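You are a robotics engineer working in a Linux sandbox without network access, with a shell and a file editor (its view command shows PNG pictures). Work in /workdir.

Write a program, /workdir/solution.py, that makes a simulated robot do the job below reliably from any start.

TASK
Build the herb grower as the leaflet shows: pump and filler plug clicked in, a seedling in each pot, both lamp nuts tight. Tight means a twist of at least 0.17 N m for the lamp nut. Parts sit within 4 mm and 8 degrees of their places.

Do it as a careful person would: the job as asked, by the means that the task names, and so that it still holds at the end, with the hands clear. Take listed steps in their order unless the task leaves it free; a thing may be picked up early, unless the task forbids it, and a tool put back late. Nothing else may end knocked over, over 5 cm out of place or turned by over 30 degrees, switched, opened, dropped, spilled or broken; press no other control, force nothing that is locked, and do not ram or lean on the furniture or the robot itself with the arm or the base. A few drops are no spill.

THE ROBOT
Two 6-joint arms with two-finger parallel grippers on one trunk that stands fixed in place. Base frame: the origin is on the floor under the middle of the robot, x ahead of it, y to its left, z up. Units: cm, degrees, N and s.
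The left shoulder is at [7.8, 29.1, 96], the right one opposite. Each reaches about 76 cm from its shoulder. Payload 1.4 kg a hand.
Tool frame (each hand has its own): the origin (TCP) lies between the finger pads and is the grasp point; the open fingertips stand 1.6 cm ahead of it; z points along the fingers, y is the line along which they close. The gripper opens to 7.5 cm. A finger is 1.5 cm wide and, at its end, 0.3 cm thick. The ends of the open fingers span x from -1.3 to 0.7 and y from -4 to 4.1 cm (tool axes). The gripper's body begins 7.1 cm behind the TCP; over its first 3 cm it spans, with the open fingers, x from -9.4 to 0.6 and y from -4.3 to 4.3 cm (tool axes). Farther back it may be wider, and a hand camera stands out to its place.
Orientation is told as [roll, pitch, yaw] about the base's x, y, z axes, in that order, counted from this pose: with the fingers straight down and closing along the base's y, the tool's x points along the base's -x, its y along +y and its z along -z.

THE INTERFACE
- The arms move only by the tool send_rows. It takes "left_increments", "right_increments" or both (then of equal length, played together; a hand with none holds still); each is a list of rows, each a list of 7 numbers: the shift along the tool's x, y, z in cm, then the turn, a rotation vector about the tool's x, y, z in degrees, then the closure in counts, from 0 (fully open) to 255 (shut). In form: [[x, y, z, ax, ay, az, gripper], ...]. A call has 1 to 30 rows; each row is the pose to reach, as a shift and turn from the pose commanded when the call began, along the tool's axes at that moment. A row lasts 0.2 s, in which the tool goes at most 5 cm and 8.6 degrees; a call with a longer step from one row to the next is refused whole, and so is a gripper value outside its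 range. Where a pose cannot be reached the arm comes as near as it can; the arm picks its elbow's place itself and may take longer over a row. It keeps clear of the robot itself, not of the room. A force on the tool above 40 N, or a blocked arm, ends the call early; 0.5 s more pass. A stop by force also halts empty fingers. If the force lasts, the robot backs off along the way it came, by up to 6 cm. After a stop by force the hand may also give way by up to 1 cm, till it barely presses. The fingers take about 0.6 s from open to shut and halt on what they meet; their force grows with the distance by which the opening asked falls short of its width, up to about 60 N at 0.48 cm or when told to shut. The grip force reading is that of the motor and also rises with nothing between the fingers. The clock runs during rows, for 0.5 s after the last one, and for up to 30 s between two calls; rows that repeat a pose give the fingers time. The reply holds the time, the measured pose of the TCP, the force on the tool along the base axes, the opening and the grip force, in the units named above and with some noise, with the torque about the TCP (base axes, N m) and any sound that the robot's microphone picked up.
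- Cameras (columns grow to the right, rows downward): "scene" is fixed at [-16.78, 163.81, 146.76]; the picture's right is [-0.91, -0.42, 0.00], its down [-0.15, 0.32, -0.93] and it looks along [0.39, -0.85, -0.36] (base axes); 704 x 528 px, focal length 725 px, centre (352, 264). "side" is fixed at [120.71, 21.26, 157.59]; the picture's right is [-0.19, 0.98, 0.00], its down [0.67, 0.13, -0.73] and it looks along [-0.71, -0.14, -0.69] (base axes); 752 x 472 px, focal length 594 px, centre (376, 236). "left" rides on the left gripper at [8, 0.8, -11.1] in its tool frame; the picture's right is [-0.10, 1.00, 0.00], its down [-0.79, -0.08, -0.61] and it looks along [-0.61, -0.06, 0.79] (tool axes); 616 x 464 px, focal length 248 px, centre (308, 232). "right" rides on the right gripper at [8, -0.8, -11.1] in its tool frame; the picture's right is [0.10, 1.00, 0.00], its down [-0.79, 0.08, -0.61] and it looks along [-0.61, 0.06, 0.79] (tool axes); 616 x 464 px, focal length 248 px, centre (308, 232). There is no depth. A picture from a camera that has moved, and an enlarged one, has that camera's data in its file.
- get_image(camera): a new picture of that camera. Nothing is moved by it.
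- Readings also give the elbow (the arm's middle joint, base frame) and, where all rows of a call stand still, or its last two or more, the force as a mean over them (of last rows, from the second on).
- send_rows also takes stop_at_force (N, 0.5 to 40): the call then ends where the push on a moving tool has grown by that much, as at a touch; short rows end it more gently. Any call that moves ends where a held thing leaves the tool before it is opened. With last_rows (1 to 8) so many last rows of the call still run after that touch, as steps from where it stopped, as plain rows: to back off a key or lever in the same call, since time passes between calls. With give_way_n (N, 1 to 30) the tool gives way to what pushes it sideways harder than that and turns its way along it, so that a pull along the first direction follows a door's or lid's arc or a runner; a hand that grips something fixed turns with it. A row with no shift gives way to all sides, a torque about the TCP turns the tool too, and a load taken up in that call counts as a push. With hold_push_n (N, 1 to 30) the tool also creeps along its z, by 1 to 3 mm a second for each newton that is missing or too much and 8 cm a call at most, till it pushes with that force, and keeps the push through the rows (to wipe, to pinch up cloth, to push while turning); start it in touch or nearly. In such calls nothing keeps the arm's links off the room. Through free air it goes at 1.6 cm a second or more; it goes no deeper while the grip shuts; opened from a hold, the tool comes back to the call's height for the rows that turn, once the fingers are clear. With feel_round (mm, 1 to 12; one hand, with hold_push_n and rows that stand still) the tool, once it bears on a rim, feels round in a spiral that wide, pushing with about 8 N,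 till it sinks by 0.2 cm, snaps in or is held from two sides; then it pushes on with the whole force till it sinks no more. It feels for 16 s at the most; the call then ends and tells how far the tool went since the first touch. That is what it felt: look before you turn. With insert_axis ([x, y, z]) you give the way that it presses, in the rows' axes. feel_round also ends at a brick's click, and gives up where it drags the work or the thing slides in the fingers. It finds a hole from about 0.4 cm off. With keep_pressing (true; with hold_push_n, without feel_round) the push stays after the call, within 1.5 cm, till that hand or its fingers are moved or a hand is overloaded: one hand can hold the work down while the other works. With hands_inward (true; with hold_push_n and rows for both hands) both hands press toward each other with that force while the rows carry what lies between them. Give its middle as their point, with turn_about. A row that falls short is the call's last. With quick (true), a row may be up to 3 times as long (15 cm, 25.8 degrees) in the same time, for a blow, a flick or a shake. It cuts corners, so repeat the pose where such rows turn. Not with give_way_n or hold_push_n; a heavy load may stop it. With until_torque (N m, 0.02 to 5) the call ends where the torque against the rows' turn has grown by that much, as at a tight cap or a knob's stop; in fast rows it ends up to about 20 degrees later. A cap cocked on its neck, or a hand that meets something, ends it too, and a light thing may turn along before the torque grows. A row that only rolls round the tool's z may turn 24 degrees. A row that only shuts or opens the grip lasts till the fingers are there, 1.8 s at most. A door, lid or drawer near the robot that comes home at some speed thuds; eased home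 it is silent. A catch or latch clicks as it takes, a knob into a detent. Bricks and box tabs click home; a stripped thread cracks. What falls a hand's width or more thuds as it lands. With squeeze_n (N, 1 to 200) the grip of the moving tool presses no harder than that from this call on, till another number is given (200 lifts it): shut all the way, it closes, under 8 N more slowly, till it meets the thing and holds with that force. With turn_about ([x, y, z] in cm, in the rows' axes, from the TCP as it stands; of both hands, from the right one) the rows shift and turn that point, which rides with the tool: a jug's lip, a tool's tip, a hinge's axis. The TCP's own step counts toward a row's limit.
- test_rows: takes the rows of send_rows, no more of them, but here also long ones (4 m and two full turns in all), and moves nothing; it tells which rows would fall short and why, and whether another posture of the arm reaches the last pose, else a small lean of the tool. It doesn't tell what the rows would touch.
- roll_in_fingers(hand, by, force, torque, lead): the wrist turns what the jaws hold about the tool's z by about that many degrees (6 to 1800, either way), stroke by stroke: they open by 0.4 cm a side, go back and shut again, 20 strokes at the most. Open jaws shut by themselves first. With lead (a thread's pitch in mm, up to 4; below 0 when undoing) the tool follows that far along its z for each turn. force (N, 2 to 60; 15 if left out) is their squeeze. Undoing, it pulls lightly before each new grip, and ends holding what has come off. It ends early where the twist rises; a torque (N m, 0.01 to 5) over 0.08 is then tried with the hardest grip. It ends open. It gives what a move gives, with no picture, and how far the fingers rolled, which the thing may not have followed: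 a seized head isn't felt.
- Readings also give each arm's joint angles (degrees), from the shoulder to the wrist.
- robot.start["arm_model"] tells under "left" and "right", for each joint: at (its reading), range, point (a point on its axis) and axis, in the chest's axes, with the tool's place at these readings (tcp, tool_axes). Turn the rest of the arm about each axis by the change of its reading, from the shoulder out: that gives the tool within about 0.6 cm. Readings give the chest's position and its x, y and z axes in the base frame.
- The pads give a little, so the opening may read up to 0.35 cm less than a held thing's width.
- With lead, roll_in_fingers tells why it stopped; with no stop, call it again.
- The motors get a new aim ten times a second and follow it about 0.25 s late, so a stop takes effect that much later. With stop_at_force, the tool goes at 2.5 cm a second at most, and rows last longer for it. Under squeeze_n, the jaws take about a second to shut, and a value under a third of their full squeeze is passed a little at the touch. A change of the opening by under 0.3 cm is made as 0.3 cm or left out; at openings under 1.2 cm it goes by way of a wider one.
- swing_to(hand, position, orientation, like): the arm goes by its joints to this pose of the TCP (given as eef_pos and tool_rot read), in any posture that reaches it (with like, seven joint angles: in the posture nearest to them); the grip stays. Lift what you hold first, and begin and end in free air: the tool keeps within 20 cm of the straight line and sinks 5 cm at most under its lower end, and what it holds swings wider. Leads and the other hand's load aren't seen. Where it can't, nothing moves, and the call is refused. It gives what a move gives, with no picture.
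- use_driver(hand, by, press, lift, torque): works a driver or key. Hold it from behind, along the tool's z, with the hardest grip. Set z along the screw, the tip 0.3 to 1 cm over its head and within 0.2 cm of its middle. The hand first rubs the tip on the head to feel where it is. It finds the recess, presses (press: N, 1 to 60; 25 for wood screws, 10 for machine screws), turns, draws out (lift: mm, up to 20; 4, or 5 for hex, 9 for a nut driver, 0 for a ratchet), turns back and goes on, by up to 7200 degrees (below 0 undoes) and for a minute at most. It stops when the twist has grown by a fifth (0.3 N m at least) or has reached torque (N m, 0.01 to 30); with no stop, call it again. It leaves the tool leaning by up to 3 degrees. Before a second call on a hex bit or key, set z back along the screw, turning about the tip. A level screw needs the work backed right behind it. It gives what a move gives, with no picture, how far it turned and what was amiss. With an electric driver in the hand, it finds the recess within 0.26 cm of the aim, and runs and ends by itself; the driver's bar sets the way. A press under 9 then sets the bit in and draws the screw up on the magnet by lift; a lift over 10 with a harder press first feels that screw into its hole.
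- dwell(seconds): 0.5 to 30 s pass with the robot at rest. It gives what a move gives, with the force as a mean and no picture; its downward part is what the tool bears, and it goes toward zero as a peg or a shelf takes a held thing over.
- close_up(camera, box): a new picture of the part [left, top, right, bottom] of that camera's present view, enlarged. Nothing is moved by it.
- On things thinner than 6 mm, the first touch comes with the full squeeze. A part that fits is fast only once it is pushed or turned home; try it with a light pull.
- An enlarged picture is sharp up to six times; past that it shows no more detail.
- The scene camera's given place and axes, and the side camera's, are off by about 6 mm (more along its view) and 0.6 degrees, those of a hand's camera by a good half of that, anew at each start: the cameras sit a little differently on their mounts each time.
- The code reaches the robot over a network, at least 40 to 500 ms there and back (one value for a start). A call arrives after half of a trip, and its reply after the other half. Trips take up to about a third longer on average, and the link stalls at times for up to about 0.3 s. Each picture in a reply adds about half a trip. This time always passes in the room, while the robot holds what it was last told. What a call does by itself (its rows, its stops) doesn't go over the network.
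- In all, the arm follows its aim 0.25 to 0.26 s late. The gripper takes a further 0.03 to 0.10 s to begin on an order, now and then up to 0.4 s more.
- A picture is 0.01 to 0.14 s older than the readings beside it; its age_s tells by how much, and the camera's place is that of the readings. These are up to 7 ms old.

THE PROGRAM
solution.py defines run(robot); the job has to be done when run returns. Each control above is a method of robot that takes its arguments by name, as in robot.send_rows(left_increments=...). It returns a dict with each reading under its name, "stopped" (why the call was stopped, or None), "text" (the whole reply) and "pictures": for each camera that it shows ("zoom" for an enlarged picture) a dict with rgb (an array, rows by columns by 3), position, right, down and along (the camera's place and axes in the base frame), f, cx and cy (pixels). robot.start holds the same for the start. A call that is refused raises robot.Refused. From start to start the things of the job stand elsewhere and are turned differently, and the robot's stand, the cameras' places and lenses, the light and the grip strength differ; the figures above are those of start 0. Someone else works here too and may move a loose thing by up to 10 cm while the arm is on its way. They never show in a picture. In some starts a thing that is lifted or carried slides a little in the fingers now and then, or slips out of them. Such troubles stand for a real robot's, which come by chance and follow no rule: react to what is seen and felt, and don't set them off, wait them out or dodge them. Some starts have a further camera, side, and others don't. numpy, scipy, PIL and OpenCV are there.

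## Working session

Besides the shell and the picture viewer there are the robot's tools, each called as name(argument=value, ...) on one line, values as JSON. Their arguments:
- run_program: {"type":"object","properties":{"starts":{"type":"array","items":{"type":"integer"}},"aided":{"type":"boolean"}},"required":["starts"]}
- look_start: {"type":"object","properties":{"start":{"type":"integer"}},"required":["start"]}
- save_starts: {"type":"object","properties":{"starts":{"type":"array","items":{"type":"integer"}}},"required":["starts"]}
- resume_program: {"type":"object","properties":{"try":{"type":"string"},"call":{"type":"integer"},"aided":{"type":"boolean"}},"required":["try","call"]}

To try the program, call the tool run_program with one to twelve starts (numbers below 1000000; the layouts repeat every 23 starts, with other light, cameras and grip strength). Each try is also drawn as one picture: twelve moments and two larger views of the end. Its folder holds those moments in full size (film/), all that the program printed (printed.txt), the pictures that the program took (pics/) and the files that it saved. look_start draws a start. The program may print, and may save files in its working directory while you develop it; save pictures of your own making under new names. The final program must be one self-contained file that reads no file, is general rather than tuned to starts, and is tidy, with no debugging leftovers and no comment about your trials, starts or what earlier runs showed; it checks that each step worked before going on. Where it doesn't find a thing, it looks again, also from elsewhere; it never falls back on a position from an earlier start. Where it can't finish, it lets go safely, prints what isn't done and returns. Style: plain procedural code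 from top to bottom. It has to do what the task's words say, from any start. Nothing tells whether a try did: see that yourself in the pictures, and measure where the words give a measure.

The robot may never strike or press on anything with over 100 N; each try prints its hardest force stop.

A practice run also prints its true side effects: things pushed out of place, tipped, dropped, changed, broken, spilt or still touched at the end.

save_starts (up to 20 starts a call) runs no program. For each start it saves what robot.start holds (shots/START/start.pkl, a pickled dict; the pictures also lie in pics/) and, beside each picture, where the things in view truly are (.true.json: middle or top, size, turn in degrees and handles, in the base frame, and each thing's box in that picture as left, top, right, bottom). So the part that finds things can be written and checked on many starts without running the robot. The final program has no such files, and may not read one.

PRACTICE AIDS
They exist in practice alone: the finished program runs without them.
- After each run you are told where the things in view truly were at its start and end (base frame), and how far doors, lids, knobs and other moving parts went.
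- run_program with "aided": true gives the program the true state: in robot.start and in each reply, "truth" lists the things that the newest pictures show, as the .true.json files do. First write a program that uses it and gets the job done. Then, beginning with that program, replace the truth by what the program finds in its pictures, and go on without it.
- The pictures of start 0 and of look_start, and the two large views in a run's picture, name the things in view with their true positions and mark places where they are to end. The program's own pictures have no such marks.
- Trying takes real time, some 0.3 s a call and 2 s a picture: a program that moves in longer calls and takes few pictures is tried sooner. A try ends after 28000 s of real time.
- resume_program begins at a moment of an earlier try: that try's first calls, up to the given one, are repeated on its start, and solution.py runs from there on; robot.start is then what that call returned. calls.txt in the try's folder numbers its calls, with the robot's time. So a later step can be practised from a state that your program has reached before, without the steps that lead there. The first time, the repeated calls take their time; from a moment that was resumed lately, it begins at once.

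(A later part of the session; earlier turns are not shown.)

run_program(starts=[124,125,126,127,128,129,130,131,132,133,134,143], aided=true)

```text
start 124: the program ran to its end; ended at 1686 s after 757 calls; force stops 0; side effects: none; picture: runs/064_start124/film.png
truly, at the start (base frame, cm): grower tank middle [52.0, 17.5, 77.9], turned -90.0 degrees; pot deck middle [64.5, 44.5, 76.4], turned -90.0 degrees; grow pot middle [38.6, 62.8, 76.1], turned 116.0 degrees; seedling plug middle [39.2, -19.5, 78.2], turned -28.0 degrees; grow pot middle [54.0, 48.0, 77.0], turned -90.0 degrees; seedling plug middle [54.7, -22.8, 78.2], turned -92.0 degrees; grow pot middle [39.7, 16.0, 77.0], turned 60.0 degrees; seedling plug middle [38.1, -30.4, 77.3], turned 59.0 degrees; grow pot middle [34.7, 27.1, 75.8], turned 100.0 degrees; seedling plug middle [51.5, -29.8, 77.3], turned -74.0 degrees; lamp post middle [60.6, -12.5, 76.4], turned -90.0 degrees; lamp post middle [60.6, -19.0, 76.4], turned -90.0 degrees; lamp bar middle [66.8, 10.0, 75.7], turned -90.0 degrees; water pump middle [34.5, 51.7, 75.3], turned -157.0 degrees; filler plug middle [44.2, 49.8, 75.8], turned -14.0 degrees; lamp nut middle [62.2, -22.6, 75.5], turned -109.0 degrees
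truly, at the end (base frame, cm): grower tank middle [52.0, 17.5, 77.9], turned -90.0 degrees; pot deck middle [51.9, 17.4, 81.7], turned -90.0 degrees; grow pot middle [51.9, 12.1, 80.2], turned -75.0 degrees; seedling plug middle [52.1, 28.0, 81.8], turned -37.0 degrees; grow pot middle [52.0, 28.0, 80.2], turned 101.0 degrees; seedling plug middle [52.1, 6.9, 81.8], turned -54.0 degrees; grow pot middle [52.1, 6.8, 80.2], turned -165.0 degrees; seedling plug middle [52.0, 22.7, 81.8], turned 92.0 degrees; grow pot middle [52.0, 22.8, 80.2], turned -144.0 degrees; seedling plug middle [51.8, 12.2, 81.8], turned -57.0 degrees; lamp post middle [52.0, 32.7, 85.9], turned -95.0 degrees; lamp post middle [51.9, 2.3, 85.9], turned -5.0 degrees; lamp bar middle [52.0, 17.6, 93.1], turned -90.0 degrees; filler plug middle [51.9, 17.4, 83.6], turned -48.0 degrees; lamp nut middle [51.9, 2.3, 94.2], turned -116.0 degrees; lamp nut middle [52.0, 32.7, 94.2], turned 41.0 degrees
real 3319 s, cpu 375 s, 337 MB

start 125: the program ran to its end; ended at 1371 s after 710 calls; force stops 0; side effects: none; picture: runs/064_start125/film.png
truly, at the start (base frame, cm): grower tank middle [52.0, 12.5, 77.9], turned -90.0 degrees; pot deck middle [64.5, 39.5, 76.4], turned -90.0 degrees; grow pot middle [41.7, 52.6, 77.0], turned 126.0 degrees; seedling plug middle [33.9, -21.0, 75.5], turned 94.0 degrees; grow pot middle [51.3, 44.5, 77.0], turned 101.0 degrees; seedling plug middle [49.7, -9.2, 78.2], turned 106.0 degrees; grow pot middle [54.0, 35.0, 77.0], turned -90.0 degrees; seedling plug middle [56.1, -8.5, 78.2], turned 64.0 degrees; grow pot middle [35.7, 34.9, 76.1], turned 77.0 degrees; seedling plug middle [34.0, -26.1, 75.5], turned -93.0 degrees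; lamp post middle [60.6, -17.5, 76.4], turned -90.0 degrees; lamp post middle [60.6, -24.0, 76.4], turned -90.0 degrees; lamp bar middle [66.8, 5.0, 75.7], turned -90.0 degrees; water pump middle [53.8, 58.2, 75.3], turned -76.0 degrees; filler plug middle [41.6, 45.5, 75.8], turned 145.0 degrees; lamp nut middle [55.5, -37.7, 74.6], turned -50.0 degrees
truly, at the end (base frame, cm): grower tank middle [52.0, 12.5, 77.9], turned -90.0 degrees; pot deck middle [51.9, 12.4, 81.7], turned -90.0 degrees; grow pot middle [51.9, 7.2, 80.2], turned 23.0 degrees; seedling plug middle [51.9, 7.1, 81.8], turned -111.0 degrees; grow pot middle [52.0, 23.0, 80.2], turned 125.0 degrees; seedling plug middle [52.1, 23.0, 81.8], turned 98.0 degrees; grow pot middle [51.9, 17.6, 80.2], turned -43.0 degrees; seedling plug middle [52.0, 17.7, 81.8], turned 41.0 degrees; grow pot middle [51.9, 2.0, 80.2], turned 41.0 degrees; seedling plug middle [51.9, 2.0, 81.8], turned 33.0 degrees; lamp post middle [52.0, 27.7, 85.9], turned -95.0 degrees; lamp post middle [52.0, -2.7, 85.9], turned -95.0 degrees; lamp bar middle [52.0, 12.5, 93.1], turned -90.0 degrees; water pump middle [52.0, 12.5, 77.9], turned 76.0 degrees; filler plug middle [51.9, 12.4, 83.6], turned 87.0 degrees; lamp nut middle [52.0, -2.7, 94.2], turned 24.0 degrees
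real 2959 s, cpu 370 s, 300 MB

start 126: the program ran to its end; ended at 1590 s after 820 calls; force stops 0; side effects: none; picture: runs/064_start126/film.png
truly, at the start (base frame, cm): grower tank middle [52.0, 7.5, 77.9], turned -90.0 degrees; pot deck middle [64.5, 34.5, 76.4], turned -90.0 degrees; grow pot middle [55.0, 48.2, 77.0], turned -57.0 degrees; seedling plug middle [40.7, -28.8, 78.2], turned 148.0 degrees; grow pot middle [54.0, 39.8, 77.0], turned -140.0 degrees; seedling plug middle [40.0, -33.7, 78.2], turned -6.0 degrees; grow pot middle [39.2, 25.0, 77.0], turned 110.0 degrees; seedling plug middle [36.2, -18.2, 77.3], turned 134.0 degrees; grow pot middle [40.3, 13.1, 77.0], turned -90.0 degrees; seedling plug middle [39.0, -40.4, 77.3], turned 99.0 degrees; lamp post middle [60.6, -22.5, 76.4], turned -90.0 degrees; lamp post middle [60.6, -29.0, 76.4], turned -90.0 degrees; lamp bar middle [66.8, 0.0, 75.7], turned -90.0 degrees; water pump middle [42.8, 45.7, 76.2], turned 143.0 degrees; filler plug middle [45.7, 39.9, 75.8], turned 43.0 degrees; lamp nut middle [53.5, -15.0, 75.5], turned -90.0 degrees
truly, at the end (base frame, cm): grower tank middle [52.0, 7.5, 77.9], turned -90.0 degrees; pot deck middle [51.9, 7.4, 81.7], turned -90.0 degrees; grow pot middle [52.0, 18.0, 80.2], turned -124.0 degrees; seedling plug middle [52.0, 2.1, 81.8], turned 109.0 degrees; grow pot middle [51.9, 12.6, 80.2], turned 121.0 degrees; seedling plug middle [52.1, 12.5, 81.8], turned -32.0 degrees; grow pot middle [52.0, 2.2, 80.2], turned 22.0 degrees; seedling plug middle [52.0, 18.1, 81.8], turned 145.0 degrees; grow pot middle [51.9, -3.2, 80.2], turned -29.0 degrees; seedling plug middle [52.0, -3.1, 81.8], turned 78.0 degrees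; lamp post middle [52.0, 22.7, 85.9], turned -95.0 degrees; lamp post middle [52.0, -7.7, 85.9], turned -95.0 degrees; lamp bar middle [52.0, 7.5, 93.1], turned -90.0 degrees; water pump middle [52.0, 7.5, 77.9], turned -150.0 degrees; filler plug middle [51.9, 7.4, 83.6], turned -5.0 degrees; lamp nut middle [52.0, 22.7, 94.2], turned -125.0 degrees
real 3309 s, cpu 415 s, 521 MB

start 127: the program ran to its end; ended at 1559 s after 806 calls; force stops 0; side effects: none; picture: runs/064_start127/film.png
truly, at the start (base frame, cm): grower tank middle [52.0, 7.5, 77.9], turned -90.0 degrees; pot deck middle [64.5, 34.5, 76.4], turned -90.0 degrees; grow pot middle [53.8, 49.0, 77.0], turned -82.0 degrees; seedling plug middle [55.9, -34.3, 78.2], turned -50.0 degrees; grow pot middle [54.2, 41.9, 77.0], turned -126.0 degrees; seedling plug middle [36.3, -22.8, 77.3], turned 45.0 degrees; grow pot middle [42.4, 19.1, 77.0], turned 158.0 degrees; seedling plug middle [65.4, -43.4, 75.5], turned 43.0 degrees; grow pot middle [55.8, 32.0, 77.0], turned 82.0 degrees; seedling plug middle [57.4, -37.9, 75.5], turned 153.0 degrees; lamp post middle [60.6, -22.5, 76.4], turned -90.0 degrees; lamp post middle [60.6, -29.0, 76.4], turned -90.0 degrees; lamp bar middle [66.8, 0.0, 75.7], turned -90.0 degrees; water pump middle [49.1, 56.1, 75.3], turned 61.0 degrees; filler plug middle [46.0, 37.5, 75.8], turned -90.0 degrees; lamp nut middle [49.3, -41.4, 74.6], turned 124.0 degrees
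truly, at the end (base frame, cm): grower tank middle [52.1, 7.5, 77.9], turned -90.0 degrees; pot deck middle [52.0, 7.6, 81.7], turned -90.0 degrees; grow pot middle [52.0, 18.1, 80.2], turned 31.0 degrees; seedling plug middle [52.0, 12.7, 81.8], turned -41.0 degrees; grow pot middle [52.1, 2.5, 80.2], turned 170.0 degrees; seedling plug middle [51.9, 18.0, 81.8], turned 80.0 degrees; grow pot middle [52.1, -2.9, 80.2], turned 152.0 degrees; seedling plug middle [52.1, -2.9, 81.8], turned 179.0 degrees; grow pot middle [52.0, 12.8, 80.2], turned 69.0 degrees; seedling plug middle [52.2, 2.6, 81.8], turned -37.0 degrees; lamp post middle [52.2, -7.7, 85.9], turned -95.0 degrees; lamp post middle [52.0, 22.7, 85.9], turned -94.0 degrees; lamp bar middle [52.1, 7.6, 93.1], turned -90.0 degrees; water pump middle [52.1, 7.5, 77.9], turned -37.0 degrees; filler plug middle [52.0, 7.6, 83.6], turned -127.0 degrees; lamp nut middle [52.2, -7.7, 94.2], turned 153.0 degrees
real 3161 s, cpu 388 s, 528 MB

start 128: the program ran to its end; ended at 1454 s after 746 calls; force stops 0; side effects: none; picture: runs/064_start128/film.png
truly, at the start (base frame, cm): grower tank middle [52.0, 12.5, 77.9], turned -90.0 degrees; pot deck middle [64.5, 39.5, 76.4], turned -90.0 degrees; grow pot middle [51.7, 53.8, 77.0], turned 113.0 degrees; seedling plug middle [39.2, -19.2, 78.2], turned -7.0 degrees; grow pot middle [54.1, 40.2, 77.0], turned -60.0 degrees; seedling plug middle [52.7, -37.3, 77.3], turned -141.0 degrees; grow pot middle [36.9, 23.3, 76.1], turned 99.0 degrees; seedling plug middle [66.1, -31.0, 77.3], turned -164.0 degrees; grow pot middle [37.0, 34.7, 76.1], turned -74.0 degrees; seedling plug middle [39.2, -26.2, 78.2], turned -109.0 degrees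; lamp post middle [60.6, -17.5, 76.4], turned -90.0 degrees; lamp post middle [60.6, -24.0, 76.4], turned -90.0 degrees; lamp bar middle [66.8, 5.0, 75.7], turned -90.0 degrees; water pump middle [40.9, 56.7, 75.6], turned 112.0 degrees; filler plug middle [38.1, 47.4, 75.3], turned -59.0 degrees; lamp nut middle [39.7, -11.2, 75.5], turned 141.0 degrees
truly, at the end (base frame, cm): grower tank middle [51.9, 12.5, 77.9], turned -90.0 degrees; pot deck middle [51.9, 12.4, 81.7], turned -90.0 degrees; grow pot middle [51.8, 23.1, 80.2], turned 52.0 degrees; seedling plug middle [51.8, 23.0, 81.8], turned 5.0 degrees; grow pot middle [51.8, 17.6, 80.2], turned -85.0 degrees; seedling plug middle [51.9, 7.4, 81.8], turned -42.0 degrees; grow pot middle [51.9, 1.8, 80.2], turned 101.0 degrees; seedling plug middle [51.9, 1.9, 81.8], turned -111.0 degrees; grow pot middle [51.8, 7.3, 80.2], turned 113.0 degrees; seedling plug middle [51.9, 17.6, 81.8], turned -88.0 degrees; lamp post middle [52.0, 27.7, 85.9], turned -95.0 degrees; lamp post middle [51.9, -2.7, 85.9], turned -93.0 degrees; lamp bar middle [52.1, 12.4, 93.1], turned -90.0 degrees; water pump middle [51.9, 12.5, 77.9], turned 24.0 degrees; filler plug middle [51.9, 12.4, 83.6], turned -179.0 degrees; lamp nut middle [52.0, 27.7, 94.2], turned -123.0 degrees
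real 3053 s, cpu 382 s, 334 MB

start 129: the program ran to its end; ended at 1568 s after 745 calls; force stops 0; side effects: none; picture: runs/064_start129/film.png
truly, at the start (base frame, cm): grower tank middle [52.0, 7.5, 77.9], turned -90.0 degrees; pot deck middle [64.5, 34.5, 76.4], turned -90.0 degrees; grow pot middle [45.5, 54.4, 76.1], turned 81.0 degrees; seedling plug middle [56.3, -40.7, 77.3], turned 6.0 degrees; grow pot middle [54.0, 38.0, 77.0], turned -90.0 degrees; seedling plug middle [63.7, -33.0, 78.2], turned 0.0 degrees; grow pot middle [36.2, 24.0, 76.1], turned -12.0 degrees; seedling plug middle [55.1, -32.7, 78.2], turned 180.0 degrees; grow pot middle [36.8, 33.4, 76.1], turned -173.0 degrees; seedling plug middle [37.8, -36.1, 77.3], turned 101.0 degrees; lamp post middle [60.6, -22.5, 76.4], turned -90.0 degrees; lamp post middle [60.6, -29.0, 76.4], turned -90.0 degrees; lamp bar middle [66.8, 0.0, 75.7], turned -90.0 degrees; water pump middle [42.1, 46.0, 76.2], turned 148.0 degrees; filler plug middle [46.6, 39.2, 75.8], turned -176.0 degrees; lamp nut middle [41.2, -18.0, 75.5], turned -68.0 degrees
truly, at the end (base frame, cm): grower tank middle [52.0, 7.5, 77.9], turned -90.0 degrees; pot deck middle [52.0, 7.4, 81.7], turned -90.0 degrees; grow pot middle [52.0, 12.5, 80.2], turned 8.0 degrees; seedling plug middle [52.0, 2.2, 81.8], turned 108.0 degrees; grow pot middle [52.0, 18.0, 80.2], turned -106.0 degrees; seedling plug middle [52.1, -3.1, 81.8], turned 30.0 degrees; grow pot middle [51.9, 2.1, 80.2], turned -131.0 degrees; seedling plug middle [52.1, 12.5, 81.8], turned -118.0 degrees; grow pot middle [52.0, -3.2, 80.2], turned 50.0 degrees; seedling plug middle [51.9, 18.0, 81.8], turned -130.0 degrees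; lamp post middle [52.0, 22.7, 85.9], turned -95.0 degrees; lamp post middle [52.0, -7.7, 85.9], turned -95.0 degrees; lamp bar middle [52.0, 7.5, 93.1], turned -90.0 degrees; water pump middle [52.0, 7.5, 77.9], turned -133.0 degrees; filler plug middle [52.0, 7.4, 83.6], turned -15.0 degrees; lamp nut middle [52.0, 22.7, 94.2], turned -45.0 degrees
real 3129 s, cpu 354 s, 298 MB

start 130: the program ran to its end; ended at 1440 s after 758 calls; force stops 0; side effects: none; picture: runs/064_start130/film.png
truly, at the start (base frame, cm): grower tank middle [52.0, 7.5, 77.9], turned -90.0 degrees; pot deck middle [64.5, 34.5, 76.4], turned -90.0 degrees; grow pot middle [39.8, 43.1, 77.0], turned -147.0 degrees; seedling plug middle [50.1, -18.7, 78.2], turned 10.0 degrees; grow pot middle [52.1, 35.6, 77.0], turned 82.0 degrees; seedling plug middle [63.7, -38.2, 77.3], turned 18.0 degrees; grow pot middle [36.3, 22.7, 76.1], turned 169.0 degrees; seedling plug middle [41.2, -26.8, 78.2], turned -150.0 degrees; grow pot middle [55.2, 27.5, 77.0], turned 90.0 degrees; seedling plug middle [50.5, -42.3, 77.3], turned -144.0 degrees; lamp post middle [60.6, -22.5, 76.4], turned -90.0 degrees; lamp post middle [60.6, -29.0, 76.4], turned -90.0 degrees; lamp bar middle [66.8, 0.0, 75.7], turned -90.0 degrees; water pump middle [45.5, 51.9, 75.3], turned 69.0 degrees; filler plug middle [40.0, 34.8, 75.8], turned 33.0 degrees; lamp nut middle [57.2, -37.8, 74.6], turned 57.0 degrees
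truly, at the end (base frame, cm): grower tank middle [52.0, 7.5, 77.9], turned -90.0 degrees; pot deck middle [51.9, 7.4, 81.7], turned -90.0 degrees; grow pot middle [52.0, 2.2, 80.2], turned -127.0 degrees; seedling plug middle [51.9, 17.9, 81.8], turned 15.0 degrees; grow pot middle [51.9, 18.0, 80.2], turned 38.0 degrees; seedling plug middle [52.1, -3.2, 81.8], turned 49.0 degrees; grow pot middle [52.0, -3.2, 80.2], turned 171.0 degrees; seedling plug middle [52.0, 12.7, 81.8], turned -50.0 degrees; grow pot middle [52.0, 12.7, 80.2], turned 27.0 degrees; seedling plug middle [52.1, 2.3, 81.8], turned -75.0 degrees; lamp post middle [51.9, 22.7, 85.9], turned -94.0 degrees; lamp post middle [52.0, -7.7, 85.9], turned -95.0 degrees; lamp bar middle [51.9, 7.6, 93.1], turned -90.0 degrees; water pump middle [52.0, 7.5, 77.9], turned -70.0 degrees; filler plug middle [51.9, 7.4, 83.6], turned -73.0 degrees; lamp nut middle [52.0, -7.7, 94.2], turned 159.0 degrees
real 3096 s, cpu 393 s, 326 MB

start 131: the program ran to its end; ended at 1418 s after 779 calls; force stops 0; side effects: none; picture: runs/064_start131/film.png
truly, at the start (base frame, cm): grower tank middle [52.0, 17.5, 77.9], turned -90.0 degrees; pot deck middle [64.5, 44.5, 76.4], turned -90.0 degrees; grow pot middle [44.0, 63.6, 75.8], turned -33.0 degrees; seedling plug middle [54.8, -33.8, 77.3], turned -48.0 degrees; grow pot middle [34.3, 48.0, 75.8], turned -99.0 degrees; seedling plug middle [36.6, -20.8, 77.3], turned -38.0 degrees; grow pot middle [42.6, 33.8, 77.0], turned 52.0 degrees; seedling plug middle [60.4, -3.4, 78.2], turned -30.0 degrees; grow pot middle [34.6, 25.9, 75.8], turned -54.0 degrees; seedling plug middle [45.3, -30.1, 77.3], turned -153.0 degrees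; lamp post middle [60.6, -12.5, 76.4], turned -90.0 degrees; lamp post middle [60.6, -19.0, 76.4], turned -90.0 degrees; lamp bar middle [66.8, 10.0, 75.7], turned -90.0 degrees; water pump middle [50.8, 59.0, 76.2], turned 28.0 degrees; filler plug middle [49.4, 47.9, 75.8], turned 133.0 degrees; lamp nut middle [42.0, -15.6, 75.5], turned -95.0 degrees
truly, at the end (base frame, cm): grower tank middle [52.0, 17.5, 77.9], turned -90.0 degrees; pot deck middle [51.9, 17.5, 81.7], turned -90.0 degrees; grow pot middle [51.9, 22.7, 80.2], turned -135.0 degrees; seedling plug middle [52.1, 6.8, 81.8], turned -48.0 degrees; grow pot middle [52.0, 12.4, 80.2], turned 135.0 degrees; seedling plug middle [52.1, 28.1, 81.8], turned 6.0 degrees; grow pot middle [52.0, 6.8, 80.2], turned -8.0 degrees; seedling plug middle [51.9, 22.8, 81.8], turned -72.0 degrees; grow pot middle [52.0, 28.1, 80.2], turned 86.0 degrees; seedling plug middle [52.1, 12.3, 81.8], turned -162.0 degrees; lamp post middle [52.0, 32.7, 85.9], turned -95.0 degrees; lamp post middle [52.0, 2.3, 85.9], turned -5.0 degrees; lamp bar middle [52.1, 17.6, 93.1], turned -90.0 degrees; water pump middle [52.0, 17.5, 77.9], turned -160.0 degrees; filler plug middle [51.9, 17.5, 83.6], turned 59.0 degrees; lamp nut middle [52.0, 2.3, 94.2], turned -51.0 degrees
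real 3115 s, cpu 375 s, 327 MB

start 132: the program ran to its end; ended at 1387 s after 712 calls; force stops 0; side effects: none; picture: runs/064_start132/film.png
truly, at the start (base frame, cm): grower tank middle [52.0, 7.5, 77.9], turned -90.0 degrees; pot deck middle [64.5, 34.5, 76.4], turned -90.0 degrees; grow pot middle [47.8, 56.4, 76.1], turned -29.0 degrees; seedling plug middle [64.3, -34.2, 78.2], turned -150.0 degrees; grow pot middle [52.1, 41.4, 77.0], turned -86.0 degrees; seedling plug middle [40.0, -24.6, 78.2], turned 41.0 degrees; grow pot middle [41.5, 21.8, 77.0], turned -49.0 degrees; seedling plug middle [57.3, -12.7, 78.2], turned -17.0 degrees; grow pot middle [54.5, 30.5, 77.0], turned 54.0 degrees; seedling plug middle [42.6, -42.8, 77.3], turned -17.0 degrees; lamp post middle [60.6, -22.5, 76.4], turned -90.0 degrees; lamp post middle [60.6, -29.0, 76.4], turned -90.0 degrees; lamp bar middle [66.8, 0.0, 75.7], turned -90.0 degrees; water pump middle [44.0, 44.3, 76.2], turned -107.0 degrees; filler plug middle [38.1, 42.1, 75.3], turned 100.0 degrees; lamp nut middle [51.5, -35.2, 75.2], turned -116.0 degrees
truly, at the end (base frame, cm): grower tank middle [52.0, 7.5, 77.9], turned -90.0 degrees; pot deck middle [52.0, 7.5, 81.7], turned -90.0 degrees; grow pot middle [52.0, 18.1, 80.2], turned 49.0 degrees; seedling plug middle [51.9, -3.2, 81.8], turned -114.0 degrees; grow pot middle [51.9, 2.2, 80.2], turned 173.0 degrees; seedling plug middle [52.1, 18.1, 81.8], turned 57.0 degrees; grow pot middle [52.1, -3.2, 80.2], turned -34.0 degrees; seedling plug middle [51.9, 2.2, 81.8], turned -27.0 degrees; grow pot middle [52.0, 12.7, 80.2], turned 17.0 degrees; seedling plug middle [52.1, 12.6, 81.8], turned 67.0 degrees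; lamp post middle [52.0, 22.7, 85.9], turned -95.0 degrees; lamp post middle [52.0, -7.7, 85.9], turned -95.0 degrees; lamp bar middle [52.1, 7.6, 93.1], turned -90.0 degrees; water pump middle [52.0, 7.5, 77.9], turned -131.0 degrees; filler plug middle [52.0, 7.5, 83.6], turned -31.0 degrees; lamp nut middle [52.0, -7.7, 94.2], turned 23.0 degrees
real 2949 s, cpu 360 s, 307 MB

start 133: the program ran to its end; ended at 1416 s after 764 calls; force stops 0; side effects: none; picture: runs/064_start133/film.png
truly, at the start (base frame, cm): grower tank middle [52.0, 12.5, 77.9], turned -90.0 degrees; pot deck middle [64.5, 39.5, 76.4], turned -90.0 degrees; grow pot middle [43.6, 60.9, 76.1], turned 38.0 degrees; seedling plug middle [49.7, -29.3, 78.2], turned 156.0 degrees; grow pot middle [54.0, 43.0, 77.0], turned -90.0 degrees; seedling plug middle [42.9, -21.4, 78.2], turned 84.0 degrees; grow pot middle [54.0, 35.0, 77.0], turned -90.0 degrees; seedling plug middle [54.0, -39.2, 77.3], turned 57.0 degrees; grow pot middle [41.0, 23.7, 77.0], turned 45.0 degrees; seedling plug middle [66.5, -31.4, 77.3], turned -50.0 degrees; lamp post middle [60.6, -17.5, 76.4], turned -90.0 degrees; lamp post middle [60.6, -24.0, 76.4], turned -90.0 degrees; lamp bar middle [66.8, 5.0, 75.7], turned -90.0 degrees; water pump middle [52.2, 59.8, 75.3], turned 161.0 degrees; filler plug middle [37.9, 44.1, 75.0], turned 53.0 degrees; lamp nut middle [37.1, -20.1, 74.6], turned -26.0 degrees
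truly, at the end (base frame, cm): grower tank middle [51.9, 12.5, 77.9], turned -90.0 degrees; pot deck middle [51.9, 12.5, 81.7], turned -90.0 degrees; grow pot middle [52.0, 17.8, 80.2], turned 11.0 degrees; seedling plug middle [52.1, 17.8, 81.8], turned -112.0 degrees; grow pot middle [52.1, 23.0, 80.2], turned -125.0 degrees; seedling plug middle [52.1, 22.9, 81.8], turned 83.0 degrees; grow pot middle [51.8, 7.3, 80.2], turned -124.0 degrees; seedling plug middle [51.9, 7.3, 81.8], turned 101.0 degrees; grow pot middle [52.0, 2.0, 80.2], turned -66.0 degrees; seedling plug middle [52.0, 2.0, 81.8], turned -3.0 degrees; lamp post middle [51.9, -2.7, 85.9], turned -95.0 degrees; lamp post middle [51.9, 27.7, 85.9], turned -95.0 degrees; lamp bar middle [51.9, 12.6, 93.1], turned -90.0 degrees; water pump middle [51.9, 12.5, 77.9], turned 117.0 degrees; filler plug middle [51.9, 12.5, 83.6], turned -72.0 degrees; lamp nut middle [51.9, 27.7, 94.2], turned -7.0 degrees
real 3022 s, cpu 364 s, 503 MB

start 134: the program ran to its end; ended at 1485 s after 780 calls; force stops 0; side effects: none; picture: runs/064_start134/film.png
truly, at the start (base frame, cm): grower tank middle [52.0, 7.5, 77.9], turned -90.0 degrees; pot deck middle [64.5, 34.5, 76.4], turned -90.0 degrees; grow pot middle [43.3, 54.6, 76.1], turned 88.0 degrees; seedling plug middle [41.8, -43.3, 77.3], turned 122.0 degrees; grow pot middle [54.6, 35.8, 77.0], turned 103.0 degrees; seedling plug middle [37.3, -24.2, 77.3], turned -57.0 degrees; grow pot middle [42.5, 12.5, 77.0], turned -10.0 degrees; seedling plug middle [61.6, -40.1, 75.5], turned -171.0 degrees; grow pot middle [35.0, 27.0, 75.8], turned -77.0 degrees; seedling plug middle [51.0, -12.9, 78.2], turned -64.0 degrees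; lamp post middle [60.6, -22.5, 76.4], turned -90.0 degrees; lamp post middle [60.6, -29.0, 76.4], turned -90.0 degrees; lamp bar middle [66.8, 0.0, 75.7], turned -90.0 degrees; water pump middle [53.6, 54.6, 75.3], turned -16.0 degrees; filler plug middle [37.9, 35.3, 75.0], turned 79.0 degrees; lamp nut middle [39.1, -34.0, 75.5], turned -127.0 degrees
truly, at the end (base frame, cm): grower tank middle [52.0, 7.5, 77.9], turned -90.0 degrees; pot deck middle [51.9, 7.4, 81.7], turned -90.0 degrees; grow pot middle [51.9, 2.2, 80.2], turned 67.0 degrees; seedling plug middle [51.9, 12.7, 81.8], turned -89.0 degrees; grow pot middle [52.1, 18.1, 80.2], turned -167.0 degrees; seedling plug middle [52.2, 18.1, 81.8], turned -27.0 degrees; grow pot middle [51.8, -3.1, 80.2], turned -26.0 degrees; seedling plug middle [51.7, -3.1, 81.8], turned -31.0 degrees; grow pot middle [51.9, 12.7, 80.2], turned 0.0 degrees; seedling plug middle [52.0, 2.3, 81.8], turned -38.0 degrees; lamp post middle [52.0, 22.7, 85.9], turned -95.0 degrees; lamp post middle [52.0, -7.7, 85.9], turned 175.0 degrees; lamp bar middle [52.0, 7.6, 93.1], turned -90.0 degrees; water pump middle [52.0, 7.5, 77.9], turned -41.0 degrees; filler plug middle [51.9, 7.4, 83.6], turned -57.0 degrees; lamp nut middle [52.0, 22.7, 94.2], turned -52.0 degrees
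real 3071 s, cpu 392 s, 609 MB

start 143: the program ran to its end; ended at 1294 s after 690 calls; force stops 0; side effects: none; picture: runs/064_start143/film.png
truly, at the start (base frame, cm): grower tank middle [35.0, 45.6, 77.9], turned -45.0 degrees; pot deck middle [24.7, 73.5, 76.4], turned -45.0 degrees; grow pot middle [-2.8, 66.7, 77.0], turned 30.0 degrees; seedling plug middle [41.3, 22.5, 78.2], turned -148.0 degrees; grow pot middle [17.9, 66.7, 77.0], turned 70.0 degrees; seedling plug middle [70.0, 13.4, 77.3], turned -148.0 degrees; grow pot middle [20.3, 38.4, 76.1], turned -172.0 degrees; seedling plug middle [74.3, 23.1, 77.3], turned 11.0 degrees; grow pot middle [11.7, 52.6, 77.0], turned -105.0 degrees; seedling plug middle [66.9, 19.9, 78.2], turned -131.0 degrees; lamp post middle [62.3, 30.5, 76.4], turned -45.0 degrees; lamp post middle [66.9, 25.9, 76.4], turned -45.0 degrees; lamp bar middle [50.8, 50.8, 75.7], turned -45.0 degrees; water pump middle [-2.1, 78.1, 75.3], turned 124.0 degrees; filler plug middle [7.8, 63.9, 75.8], turned 21.0 degrees; lamp nut middle [57.0, 32.0, 75.5], turned -125.0 degrees
truly, at the end (base frame, cm): grower tank middle [35.0, 45.6, 77.9], turned -45.0 degrees; pot deck middle [35.0, 45.6, 81.7], turned -45.0 degrees; grow pot middle [42.5, 38.1, 80.2], turned -28.0 degrees; seedling plug middle [27.4, 53.1, 81.8], turned -132.0 degrees; grow pot middle [38.7, 42.0, 80.2], turned -90.0 degrees; seedling plug middle [38.7, 41.9, 81.8], turned -20.0 degrees; grow pot middle [31.2, 49.2, 80.2], turned -94.0 degrees; seedling plug middle [42.4, 38.2, 81.8], turned 96.0 degrees; grow pot middle [27.4, 53.0, 80.2], turned 158.0 degrees; seedling plug middle [31.2, 49.3, 81.8], turned -34.0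 degrees; lamp post middle [24.3, 56.4, 85.9], turned 40.0 degrees; lamp post middle [45.7, 34.9, 85.9], turned -139.0 degrees; lamp bar middle [35.1, 45.6, 93.1], turned -45.0 degrees; water pump middle [35.0, 45.6, 77.9], turned 159.0 degrees; filler plug middle [35.0, 45.6, 83.6], turned -133.0 degrees; lamp nut middle [24.3, 56.4, 94.2], turned -14.0 degrees
real 2884 s, cpu 368 s, 312 MB
```

```bash
cd /workdir; for d in runs/064_*; do echo "== $d $(grep -h END $d/log.txt) $(grep -h -E '^Done|^Not done' $d/log.txt | cut -c45-)"; grep -h -E "TROUBLE|Error|nudge|tilts" $d/log.txt|cut -c1-90; done
```

```text
== runs/064_start124 [755 1684s] END 0 sted to 0.49 and 0.35 N m.
== runs/064_start125 [708 1370s] END 0 sted to 0.49 and 0.56 N m.
== runs/064_start126 [818 1589s] END 0 sted to 0.42 and 0.42 N m.
[404 760s] TROUBLE the post can't be put there as it is held
[406 762s] TROUBLE the post can't be put there as it is held
[426 807s] TROUBLE the post can't be put there as it is held
[429 808s] TROUBLE the post can't be put there as it is held
== runs/064_start127 [804 1558s] END 0 sted to 0.47 and 0.28 N m.
[450 839s] TROUBLE the post can't be put there as it is held
[453 840s] TROUBLE the post can't be put there as it is held
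== runs/064_start128 [744 1453s] END 0 sted to 0.40 and 0.48 N m.
[96 204s] tilts 100 0.85 0.63 | 98 0.85 0.63 | 99 0.83 0.61 | 99 0.83 0.61 | 100 0.84 0.61
== runs/064_start129 [743 1567s] END 0 sted to 0.42 and 0.48 N m.
[131 280s] TROUBLE the deck isn't where it was
== runs/064_start130 [756 1439s] END 0 sted to 0.52 and 0.25 N m.
[401 724s] TROUBLE the post isn't where it was
== runs/064_start131 [777 1417s] END 0 sted to 0.44 and 0.42 N m.
[207 376s] tilts 166 0.01 0.00 | 56 0.02 0.00 | 177 0.01 0.00 | 86 0.03 0.00 | 46 0.04 0.0
[207 376s] TROUBLE the pot isn't where it was
[571 979s] tilts 41 0.81 0.71 | 141 0.77 0.65 | 132 0.55 0.52 | 176 0.49 0.51 | 44 0.63 0.
[571 979s] TROUBLE the nut lies otherwise than it seemed to
== runs/064_start132 [710 1386s] END 0 sted to 0.45 and 0.59 N m.
== runs/064_start133 [762 1415s] END 0 sted to 0.44 and 0.42 N m.
[92 185s] TROUBLE stopped in row 18 (left hand): the held thing left the tool; the command
== runs/064_start134 [778 1484s] END 0 sted to 0.46 and 0.47 N m.
[534 980s] TROUBLE the fingers missed the nut
[645 1222s] TROUBLE stopped in row 11 (left hand): the held thing left the tool; the comma
== runs/064_start143 [688 1294s] END 0 sted to 0.43 and 0.44 N m.
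```

```bash
cd /workdir && cat dev/build.sh && wc -l src/*.py && dev/build.sh final && awk 'length>136{print FILENAME": "FNR": "length}' solution.py
```

```text
#!/bin/bash
# usage: build.sh [dev file replacing job's run]
cd /workdir; : > tmp/sol.py
for f in kin geo hand parts arms see fit calib survey ground find plan skills seat job; do [ -f src/$f.py ] && cat src/$f.py >> tmp/sol.py; done
if [ "$1" = final ]; then grep -v '# DEV$' tmp/sol.py > solution.py; else cat tmp/sol.py "$@" dev/wrap.py > solution.py; fi
python -m py_compile solution.py; wc -l solution.py
   178 src/arms.py
   130 src/calib.py
   207 src/find.py
   125 src/fit.py
   125 src/geo.py
   135 src/ground.py
    44 src/hand.py
   214 src/job.py
   154 src/kin.py
    33 src/parts.py
   325 src/plan.py
   322 src/seat.py
    81 src/see.py
   479 src/skills.py
    20 src/survey.py
  2572 total
2531 solution.py
solution.py: 1488: 142
solution.py: 1929: 137
solution.py: 2525: 140
```

```bash
cd /workdir && cat src/job.py
```

```text
# ---------------------------------------------------------------- getting to know the table

def find_ground(views):
    points = calibrate(views)
    note(JOB["reply"])
    table = find_table(views, points)
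    JOB["scene"] = of_kind("trunk") + [table, find_board(points, table)]
    learn_gains(views, JOB["wood"], WOOD_RGB, 35)
    JOB["scene"] += find_fittings(views)


def look_at(spot, toward=UP):
    """A view of a spot from about a direction, in a list that is empty if there is none to be had."""
    hand = nearer_hand(spot)
    with contextlib.suppress(Trouble):
        park(other_of(hand))
    return [take(hand)] if aim(hand, spot, 23, toward) else []


def sweep(count):
    """Views of spots that zigzag along the mat."""
    spots = [(x, 8 * (-1) ** i - 3, JOB["mat"] + 5) for i, x in enumerate(np.linspace(-46, 46, count))]
    return [view for spot in apply(of_kind("mat")[0]["T"], spots) for view in look_at(spot)]


def get_to_know():
    """Learn the arms' faults and find everything, by a look round and then closer looks all over the mat."""
    views = survey()
    find_ground(views)
    JOB["scene"].append(dict(of_kind("mat")[0], kind="unknown", shape=shape(solid(block(60, 25, JOB["mat"], JOB["mat"] + 7)))))
    views += sweep(14)
    find_ground(views)
    find_parts(views)
    if missing(COUNTS):
        views += sweep(11)
        find_parts(views)
    if missing(["tank"]):
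        raise Trouble("the tank can't be found")
    of_kind("tank")[0].update(seat=pose(), fast=True)
    for hand in HANDS:
        face_tank(hand)
        with contextlib.suppress(Trouble):
            park(hand)
    say('found', *['\n   %s m%.2f w%.2f %d %s' % (b["kind"], b["match"], b["weakest"], b["square"], truly(b, JOB["robot"].start.get("truth"))) for b in of_kind(*COUNTS)])  # DEV


def circle(place):
    """Views from several sides of the table under a place, and of the place itself if it is high above it."""
    spots = [np.r_[place[:2], JOB["mat"] + 5]] * 4 + [place] * 2 * int(place[2] > JOB["mat"] + 12)
    return [view for i, spot in enumerate(spots) for view in look_at(spot, 1.8 * UP + turn([0, 0, 90 * i + 35 * JOB["attempt"]])[0])]


def look_for(kind):
    """Look for a missing part: round the place where it was lost, which the arms keep clear of, then all over the mat."""
    wanted, views = len(missing([kind])), []
    lost = JOB["lost"].get(kind, *of_kind("tank"))
    ghost = dict(kind="unknown", shape=lost["shape"], T=lost["T"])
    for wider in (False, True):
        if len(missing([kind])) == wanted:
            JOB["scene"].append(ghost)
            try:
                views += sweep(9 + JOB["attempt"] % 4) if wider else circle(middle_of(lost))
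            finally:
                forget(ghost)
            find_parts(views)
        if len(missing([kind])) == wanted:
            find_fallen(views, kind, middle_of(lost))
    say('looked', len(views), 'missing', missing(COUNTS), JOB["scene"][-1]["kind"], truly(JOB["scene"][-1]))  # DEV
    if all("seat" in body for body in of_kind(kind)):
        raise Trouble("the %s can't be found" % kind)


def find_grower(tank):
    """Find the grower after it has been moved, by fitting it from many poses round its last one."""
    for hand in HANDS:
        park(hand)
    last, results, views = tank["T"], [], look(JOB["lenses"], corners_of(tank), 13)
    for x, y, yaw in itertools.product(range(-8, 9, 4), range(-8, 9, 4), (-20, 0, 20)):
        tank["T"] = last @ pose([x, y, 0], turn(yaw * UP))
        refit(views, [whole_grower(20)], (3, 1.8, 1, 0.5, 0.25), True)
        results.append((sum(body["seen"] * body["weakest"] for body in grower()), tank["T"]))
    say('grower', *['%d %s' % (r[0], r[1][:2, 3]) for r in sorted(results, key=lambda r: -r[0])[:12]])  # DEV
    tank["T"] = max(results, key=lambda result: result[0])[1]
    refit(views, [whole_grower()])
    if has_moved():
        tank["T"] = last
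        whole_grower()
        raise Trouble("the tank can't be found")
    for hand in HANDS:
        face_tank(hand)


def watch_grower():
    """See that the grower stands where it did, and that no part has come off it."""
    tank = of_kind("tank")[0]
    views = look(HANDS, np.vstack([corners_of(body) for body in grower()]), 3)
    track_grower(views)
    refit(views, [whole_grower()], (0.3, 0.15))
    say('WATCH', *['%s %d %.2f %.2f |' % (b["kind"], b["seen"], b["match"], b["weakest"]) for b in grower()])  # DEV
    if has_moved():
        find_grower(tank)
        return
    for body in [body for body in grower() if is_gone(body) and "fast" not in body]:
        check_seat(body, tank, body["seat"])


# ---------------------------------------------------------------- the job

# The leaflet's steps: the part, the part that takes it, its places along that part, its height on it and how it is put.
STEPS = (("pump", "tank", (0,), 0.77, snap_in), ("deck", "tank", (0,), 5.3, insert), ("plug", "deck", (0,), 2.47, snap_in),
         ("pot", "deck", POT_HOLES, -2.15, drop_in), ("seedling", "pot", (0,), 0.33, drop_in),
         ("post", "tank", SOCKETS, 2.4, insert), ("bar", "tank", (0,), 17.35, hang_bar), ("nut", "post", (0,), 16.23, start_nut))


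def part_on(kind, host, seat):
    """The part that has been put on a seat, or an empty one."""
    return next((body for body in of_kind(kind) if "seat" in body and gap(body["T"], host["T"] @ seat)[0] < 2), {})


def is_done(body):
    """Whether a part is on its seat and, if it is a nut, tight."""
    return "seat" in body and (body["kind"] != "nut" or "fast" in body)


def steps_left():
    """What is still to be done on the parts that are in place, in order. Of like seats, the farthest from their parts come first."""
    steps = []
    for kind, host_kind, places, height, put in STEPS:
        source = np.mean([middle_of(body) for body in of_kind(kind, "tank")], axis=0)
        seats = [(host, pose([x, 0, height])) for host in of_kind(host_kind) if "seat" in host for x in places]
        seats.sort(key=lambda pair: -math.dist((pair[0]["T"] @ pair[1])[:3, 3], source))
        steps += [(kind, host, seat, put) for host, seat in seats if not is_done(part_on(kind, host, seat))]
    return steps


def recover():
    """Take stock after a trouble and draw the hands back."""
    for hand, arm in ARMS.items():
        if arm["load"]:
            ask("dwell", seconds=1)
            if not grips(hand, arm["load"]["kind"]):
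                lose(arm["load"])
                let_go(hand, 0, False)
        elif arm["counts"] > counts_for(arm["width"] - 0.5):
            set_fingers(hand, arm["width"] + 1.4)
        if room_at(hand, arm["true"], arm["width"], world_for(hand), carried_by(hand)) < 2.5:
            lift(hand, 4)


def empty_hands(kept_kind=None):
    for hand, arm in ARMS.items():
        if arm["load"] and arm["load"]["kind"] != kept_kind:
            set_down_anywhere(hand)


def seat_part(kind, host, seat, put):
    """Fetch a part, put it on its seat and check it there. One that is still held is set down and taken anew every other time."""
    empty_hands(kind if JOB["attempt"] % 2 else None)
    hand = next((hand for hand in HANDS if ARMS[hand]["load"]), None)
    if not hand:
        if missing([kind]):
            look_for(kind)
            for body in of_kind(kind) if kind not in ("pump", "plug") else ():
                place = shifted(seat, np.clip((inv(host["T"] @ seat) @ body["T"])[2, 3], 0, THREAD * (kind == "nut")) * UP)
                if "seat" not in body and gap(body["T"], host["T"] @ place)[0] < 0.6 and body["T"][2, 2] > 0.98:
                    return check_seat(body, host, place)
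        if kind == "post":
            clear_site(host)
        hand = bring(kind, host["T"] @ (leaning(host, seat) if kind == "bar" else seat))
    keep('holding ' + kind)  # DEV
    JOB["tries"][hand] += 1
    return check_seat(ARMS[hand]["load"], host, put(hand, host, seat))


def build():
    """Go through the steps, trying again after whatever goes wrong."""
    for _ in range(70):
        try:
            keep('STEP')  # DEV
            if JOB["attempt"]:
                recover()
            watch_grower()
            if not steps_left():
                return
            kind, host, seat, put = steps_left()[0]
            body = part_on(kind, host, seat) or seat_part(kind, host, seat, put)
            if kind == "nut":
                screw_down(body, host, seat)
            begin_step()
        except (Trouble, JOB["robot"].Refused) as trouble:
            say('TROUBLE', trouble)  # DEV
            print("Trouble:", trouble)
            JOB["attempt"] += 1
            if JOB["attempt"] == 12:
                raise
    raise Trouble("parts keep coming off")


def run(robot):
    resumed(robot)  # DEV
    begin(robot)
    try:
        get_to_know()
        build()
        print("Done: the grower is built, with its nuts twisted to %s N m." % " and ".join("%.2f" % nut["twist"] for nut in of_kind("nut")))
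    except Exception as trouble:
        undone = [kind for kind, *_ in STEPS if sum(map(is_done, of_kind(kind))) < COUNTS[kind]]
        print("Not done: %s, because %s." % (", ".join(undone), trouble))
    for action, *arguments in ((recover,), (empty_hands,), (park, "left"), (park, "right")):
        with contextlib.suppress(Trouble, robot.Refused):
            action(*arguments)
    say('END', len(steps_left())); final_truth()  # DEV
```

```bash
cd /workdir && sed -n '1480,1492p;1922,1935p' solution.py; grep -n "twist" src/*.py; sed -n '/^def screw_down/,$p' src/seat.py | head -90
```

```text
    for _ in range(60 * count):
        place = apply(mat["T"], CHANCE.uniform(-1, 1, 3) * [58, 22, 0] + JOB["table"] * UP)
        floor = "mat" if clearances(place[None], [mat])[0] < 0 else "table"
        tilt = CHANCE.choice(tilts + tilts[-1:]) + CHANCE.uniform(-tipped, tipped)
        T = resting(kind, *place[:2], JOB[floor], tilt, CHANCE.uniform(0, 360))["T"]
        points = apply(T, body["shape"]["skin"])
        rim = cv2.convexHull(np.float32([apply(one["T"], one["shape"]["points"])[:, :2] for one in of_kind(floor)]))
        if all(cv2.pointPolygonTest(rim, point[:2], True) > (1 if floor == "mat" else 4) for point in points[::3]) and \
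                clearances(points, [one for one in JOB["scene"] if one is not body and one["kind"] not in ("table", floor)], 1.6).min() > 1.5:
            rests.append(T)
            if len(rests) == count:
                break
    return rests
def plan_draw(bar, seat):
    """How best to hook the shut fingers behind the bar and draw it nearer: the hand, its two poses and the bar's last one."""
    others = world_of([body for body in JOB["scene"] if body["kind"] not in ("table", "mat", "bar", "nut")], [])
    T, plans = bar["T"], []
    far = np.sign(T[:2, 1] @ T[:2, 3])
    for x in (-14.5, 0, 14.5):
        for pull in range(2, 11):
            drawn = T @ (about(np.array([-0.6 * x, 0, 0]), -np.degrees(far * pull / (1.6 * x)) * UP) if x else pose([0, -far * pull, 0]))
            if room_of([dict(bar, T=drawn)], others) < 0.2:
                break
            plan = plan_moves(bar, seat, [], drawn)
            tools = np.array([pose(apply(T, [x, far * y, 0.55])) @ HOOKS for y in (3.3, 2.7 - pull)])
            for hand in HANDS:
                cost = awkwardness(hand, tools).sum(0) + 20 * (HOOKS[:, :3, 2] @ T[:3, 1]) ** 2
src/job.py:207:        print("Done: the grower is built, with its nuts twisted to %s N m." % " and ".join("%.2f" % nut["twist"] for nut in of_kind("nut")))
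src/seat.py:203:SNUG, TIGHT = 0.17, 0.4  # twists as they are read, with the joints' friction in them
src/seat.py:254:    twists = [0]
src/seat.py:257:        twists.append(ARMS[hand]["moment"][2])
src/seat.py:258:        say('  twist', first - heading, ARMS[hand]["moment"], ARMS[hand]["force"], miss_of(hand, pose(centre, turn(heading * UP)) @ inv(grasp)))  # DEV
src/seat.py:259:        if min(twists[-2:]) > TIGHT or np.mean(twists[-7:]) > 0.85 * TIGHT:
src/seat.py:261:        if max(twists[-2:]) < SNUG and heading < first - 20:
src/seat.py:314:                nut["twist"] = arm["moment"][2]
def screw_down(nut, post, seat):
    """Run a started nut down with a grip so light that it slips when the nut is snug, then tighten it."""
    centre = middle_of(nut) - 0.42 * UP
    options = [(hand, inv(hold)) for hand in HANDS for hold, cost in zip(*grasps_of("nut"))
               if not cost and 0.4 < hold[0, 2] < 0.8 and hold[2, 2] < 0]
    hand, grasp = max(options, key=lambda option: np.subtract(*arc_of(option[0], centre, option[1])))
    arm, (first, last) = ARMS[hand], arc_of(hand, centre, grasp)
    say('arc', hand, first, last, inv(grasp)[:3, 2])  # DEV
    heading, turned = (first + last) / 2, 0

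    def height():
        return nut["T"][2, 3] - (post["T"] @ seat)[2, 3]

    def swing_back(start):
        """Open the fingers and take them back to a heading, raised so that they can't catch on the bar's edge."""
        stroke(hand, 3.8, swing(hand, centre + 0.6 * UP, grasp, heading, start) + swing(hand, centre, grasp, start, start))
    park(other_of(hand))
    hover(hand, pose(centre, turn(heading * UP)) @ inv(grasp), 2.5, 3.8)
    for count in itertools.count():
        if count % 5 == 0:
            views = look(HANDS, corners_of(nut), 4)
            track_grower(views)
            refit(views, [alone(nut, 0.15, 0.15, 0.1, 0.5, 0.5, 0.5)])
            centre[:2] = middle_of(nut)[:2]
            say('nut height', (inv(post["T"] @ seat) @ nut["T"])[:3, 3], 'centre', centre)  # DEV
            if turned > 1400 and height() > THREAD - 0.1:
                del nut["seat"]
                nut["square"] = False
                raise Trouble("the nut hasn't caught its thread")
            glide(hand, pose(centre + 0.6 * UP, turn(heading * UP)) @ inv(grasp))
        swing_back(first)
        turning = swing(hand, centre, grasp, first, last, 3 if height() > THREAD - 0.12 else 1)
        stroke(hand, WIDTHS["nut"] - 1, turning + swing(hand, centre, grasp, last, last), 9)
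        heading, turned = last, turned + first - last
        say('turned', turned, miss_of(hand, pose(centre, turn(last * UP)) @ inv(grasp)), arm["force"], arm["moment"], arm["width"])  # DEV
        if not grips(hand, "nut") or turned > 1.6 * 360 * THREAD / PITCH:
            set_fingers(hand, 3.8)
            lift(hand, 2.5)
            check_seat(nut, *of_kind("tank"), nut["seat"])
            raise Trouble("the nut doesn't run down its stud")
        sunk = min(PITCH * (first - last) / 360, centre[2] - (post["T"] @ seat)[2, 3] - 0.18)
        centre[2] -= sunk
        nut.update(T=shifted(nut["T"], -sunk * UP), seat=shifted(nut["seat"], -sunk * UP))
        if arm["moment"][2] > SNUG or sunk < 0.9 * PITCH * (first - last) / 360:
            start = min(first, (first + last) / 2 + 15)
            swing_back(start)
            tight, heading = tighten(hand, centre, grasp, start)
            if tight:
                nut["twist"] = arm["moment"][2]
                break
        if count % 5 == 4:
            set_fingers(hand, 3.8)
    set_fingers(hand, 3.8)
    lift(hand, 2.5)
    if height() > 0.35:
        raise Trouble("the nut has jammed above the bar")
    nut["fast"] = True
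```

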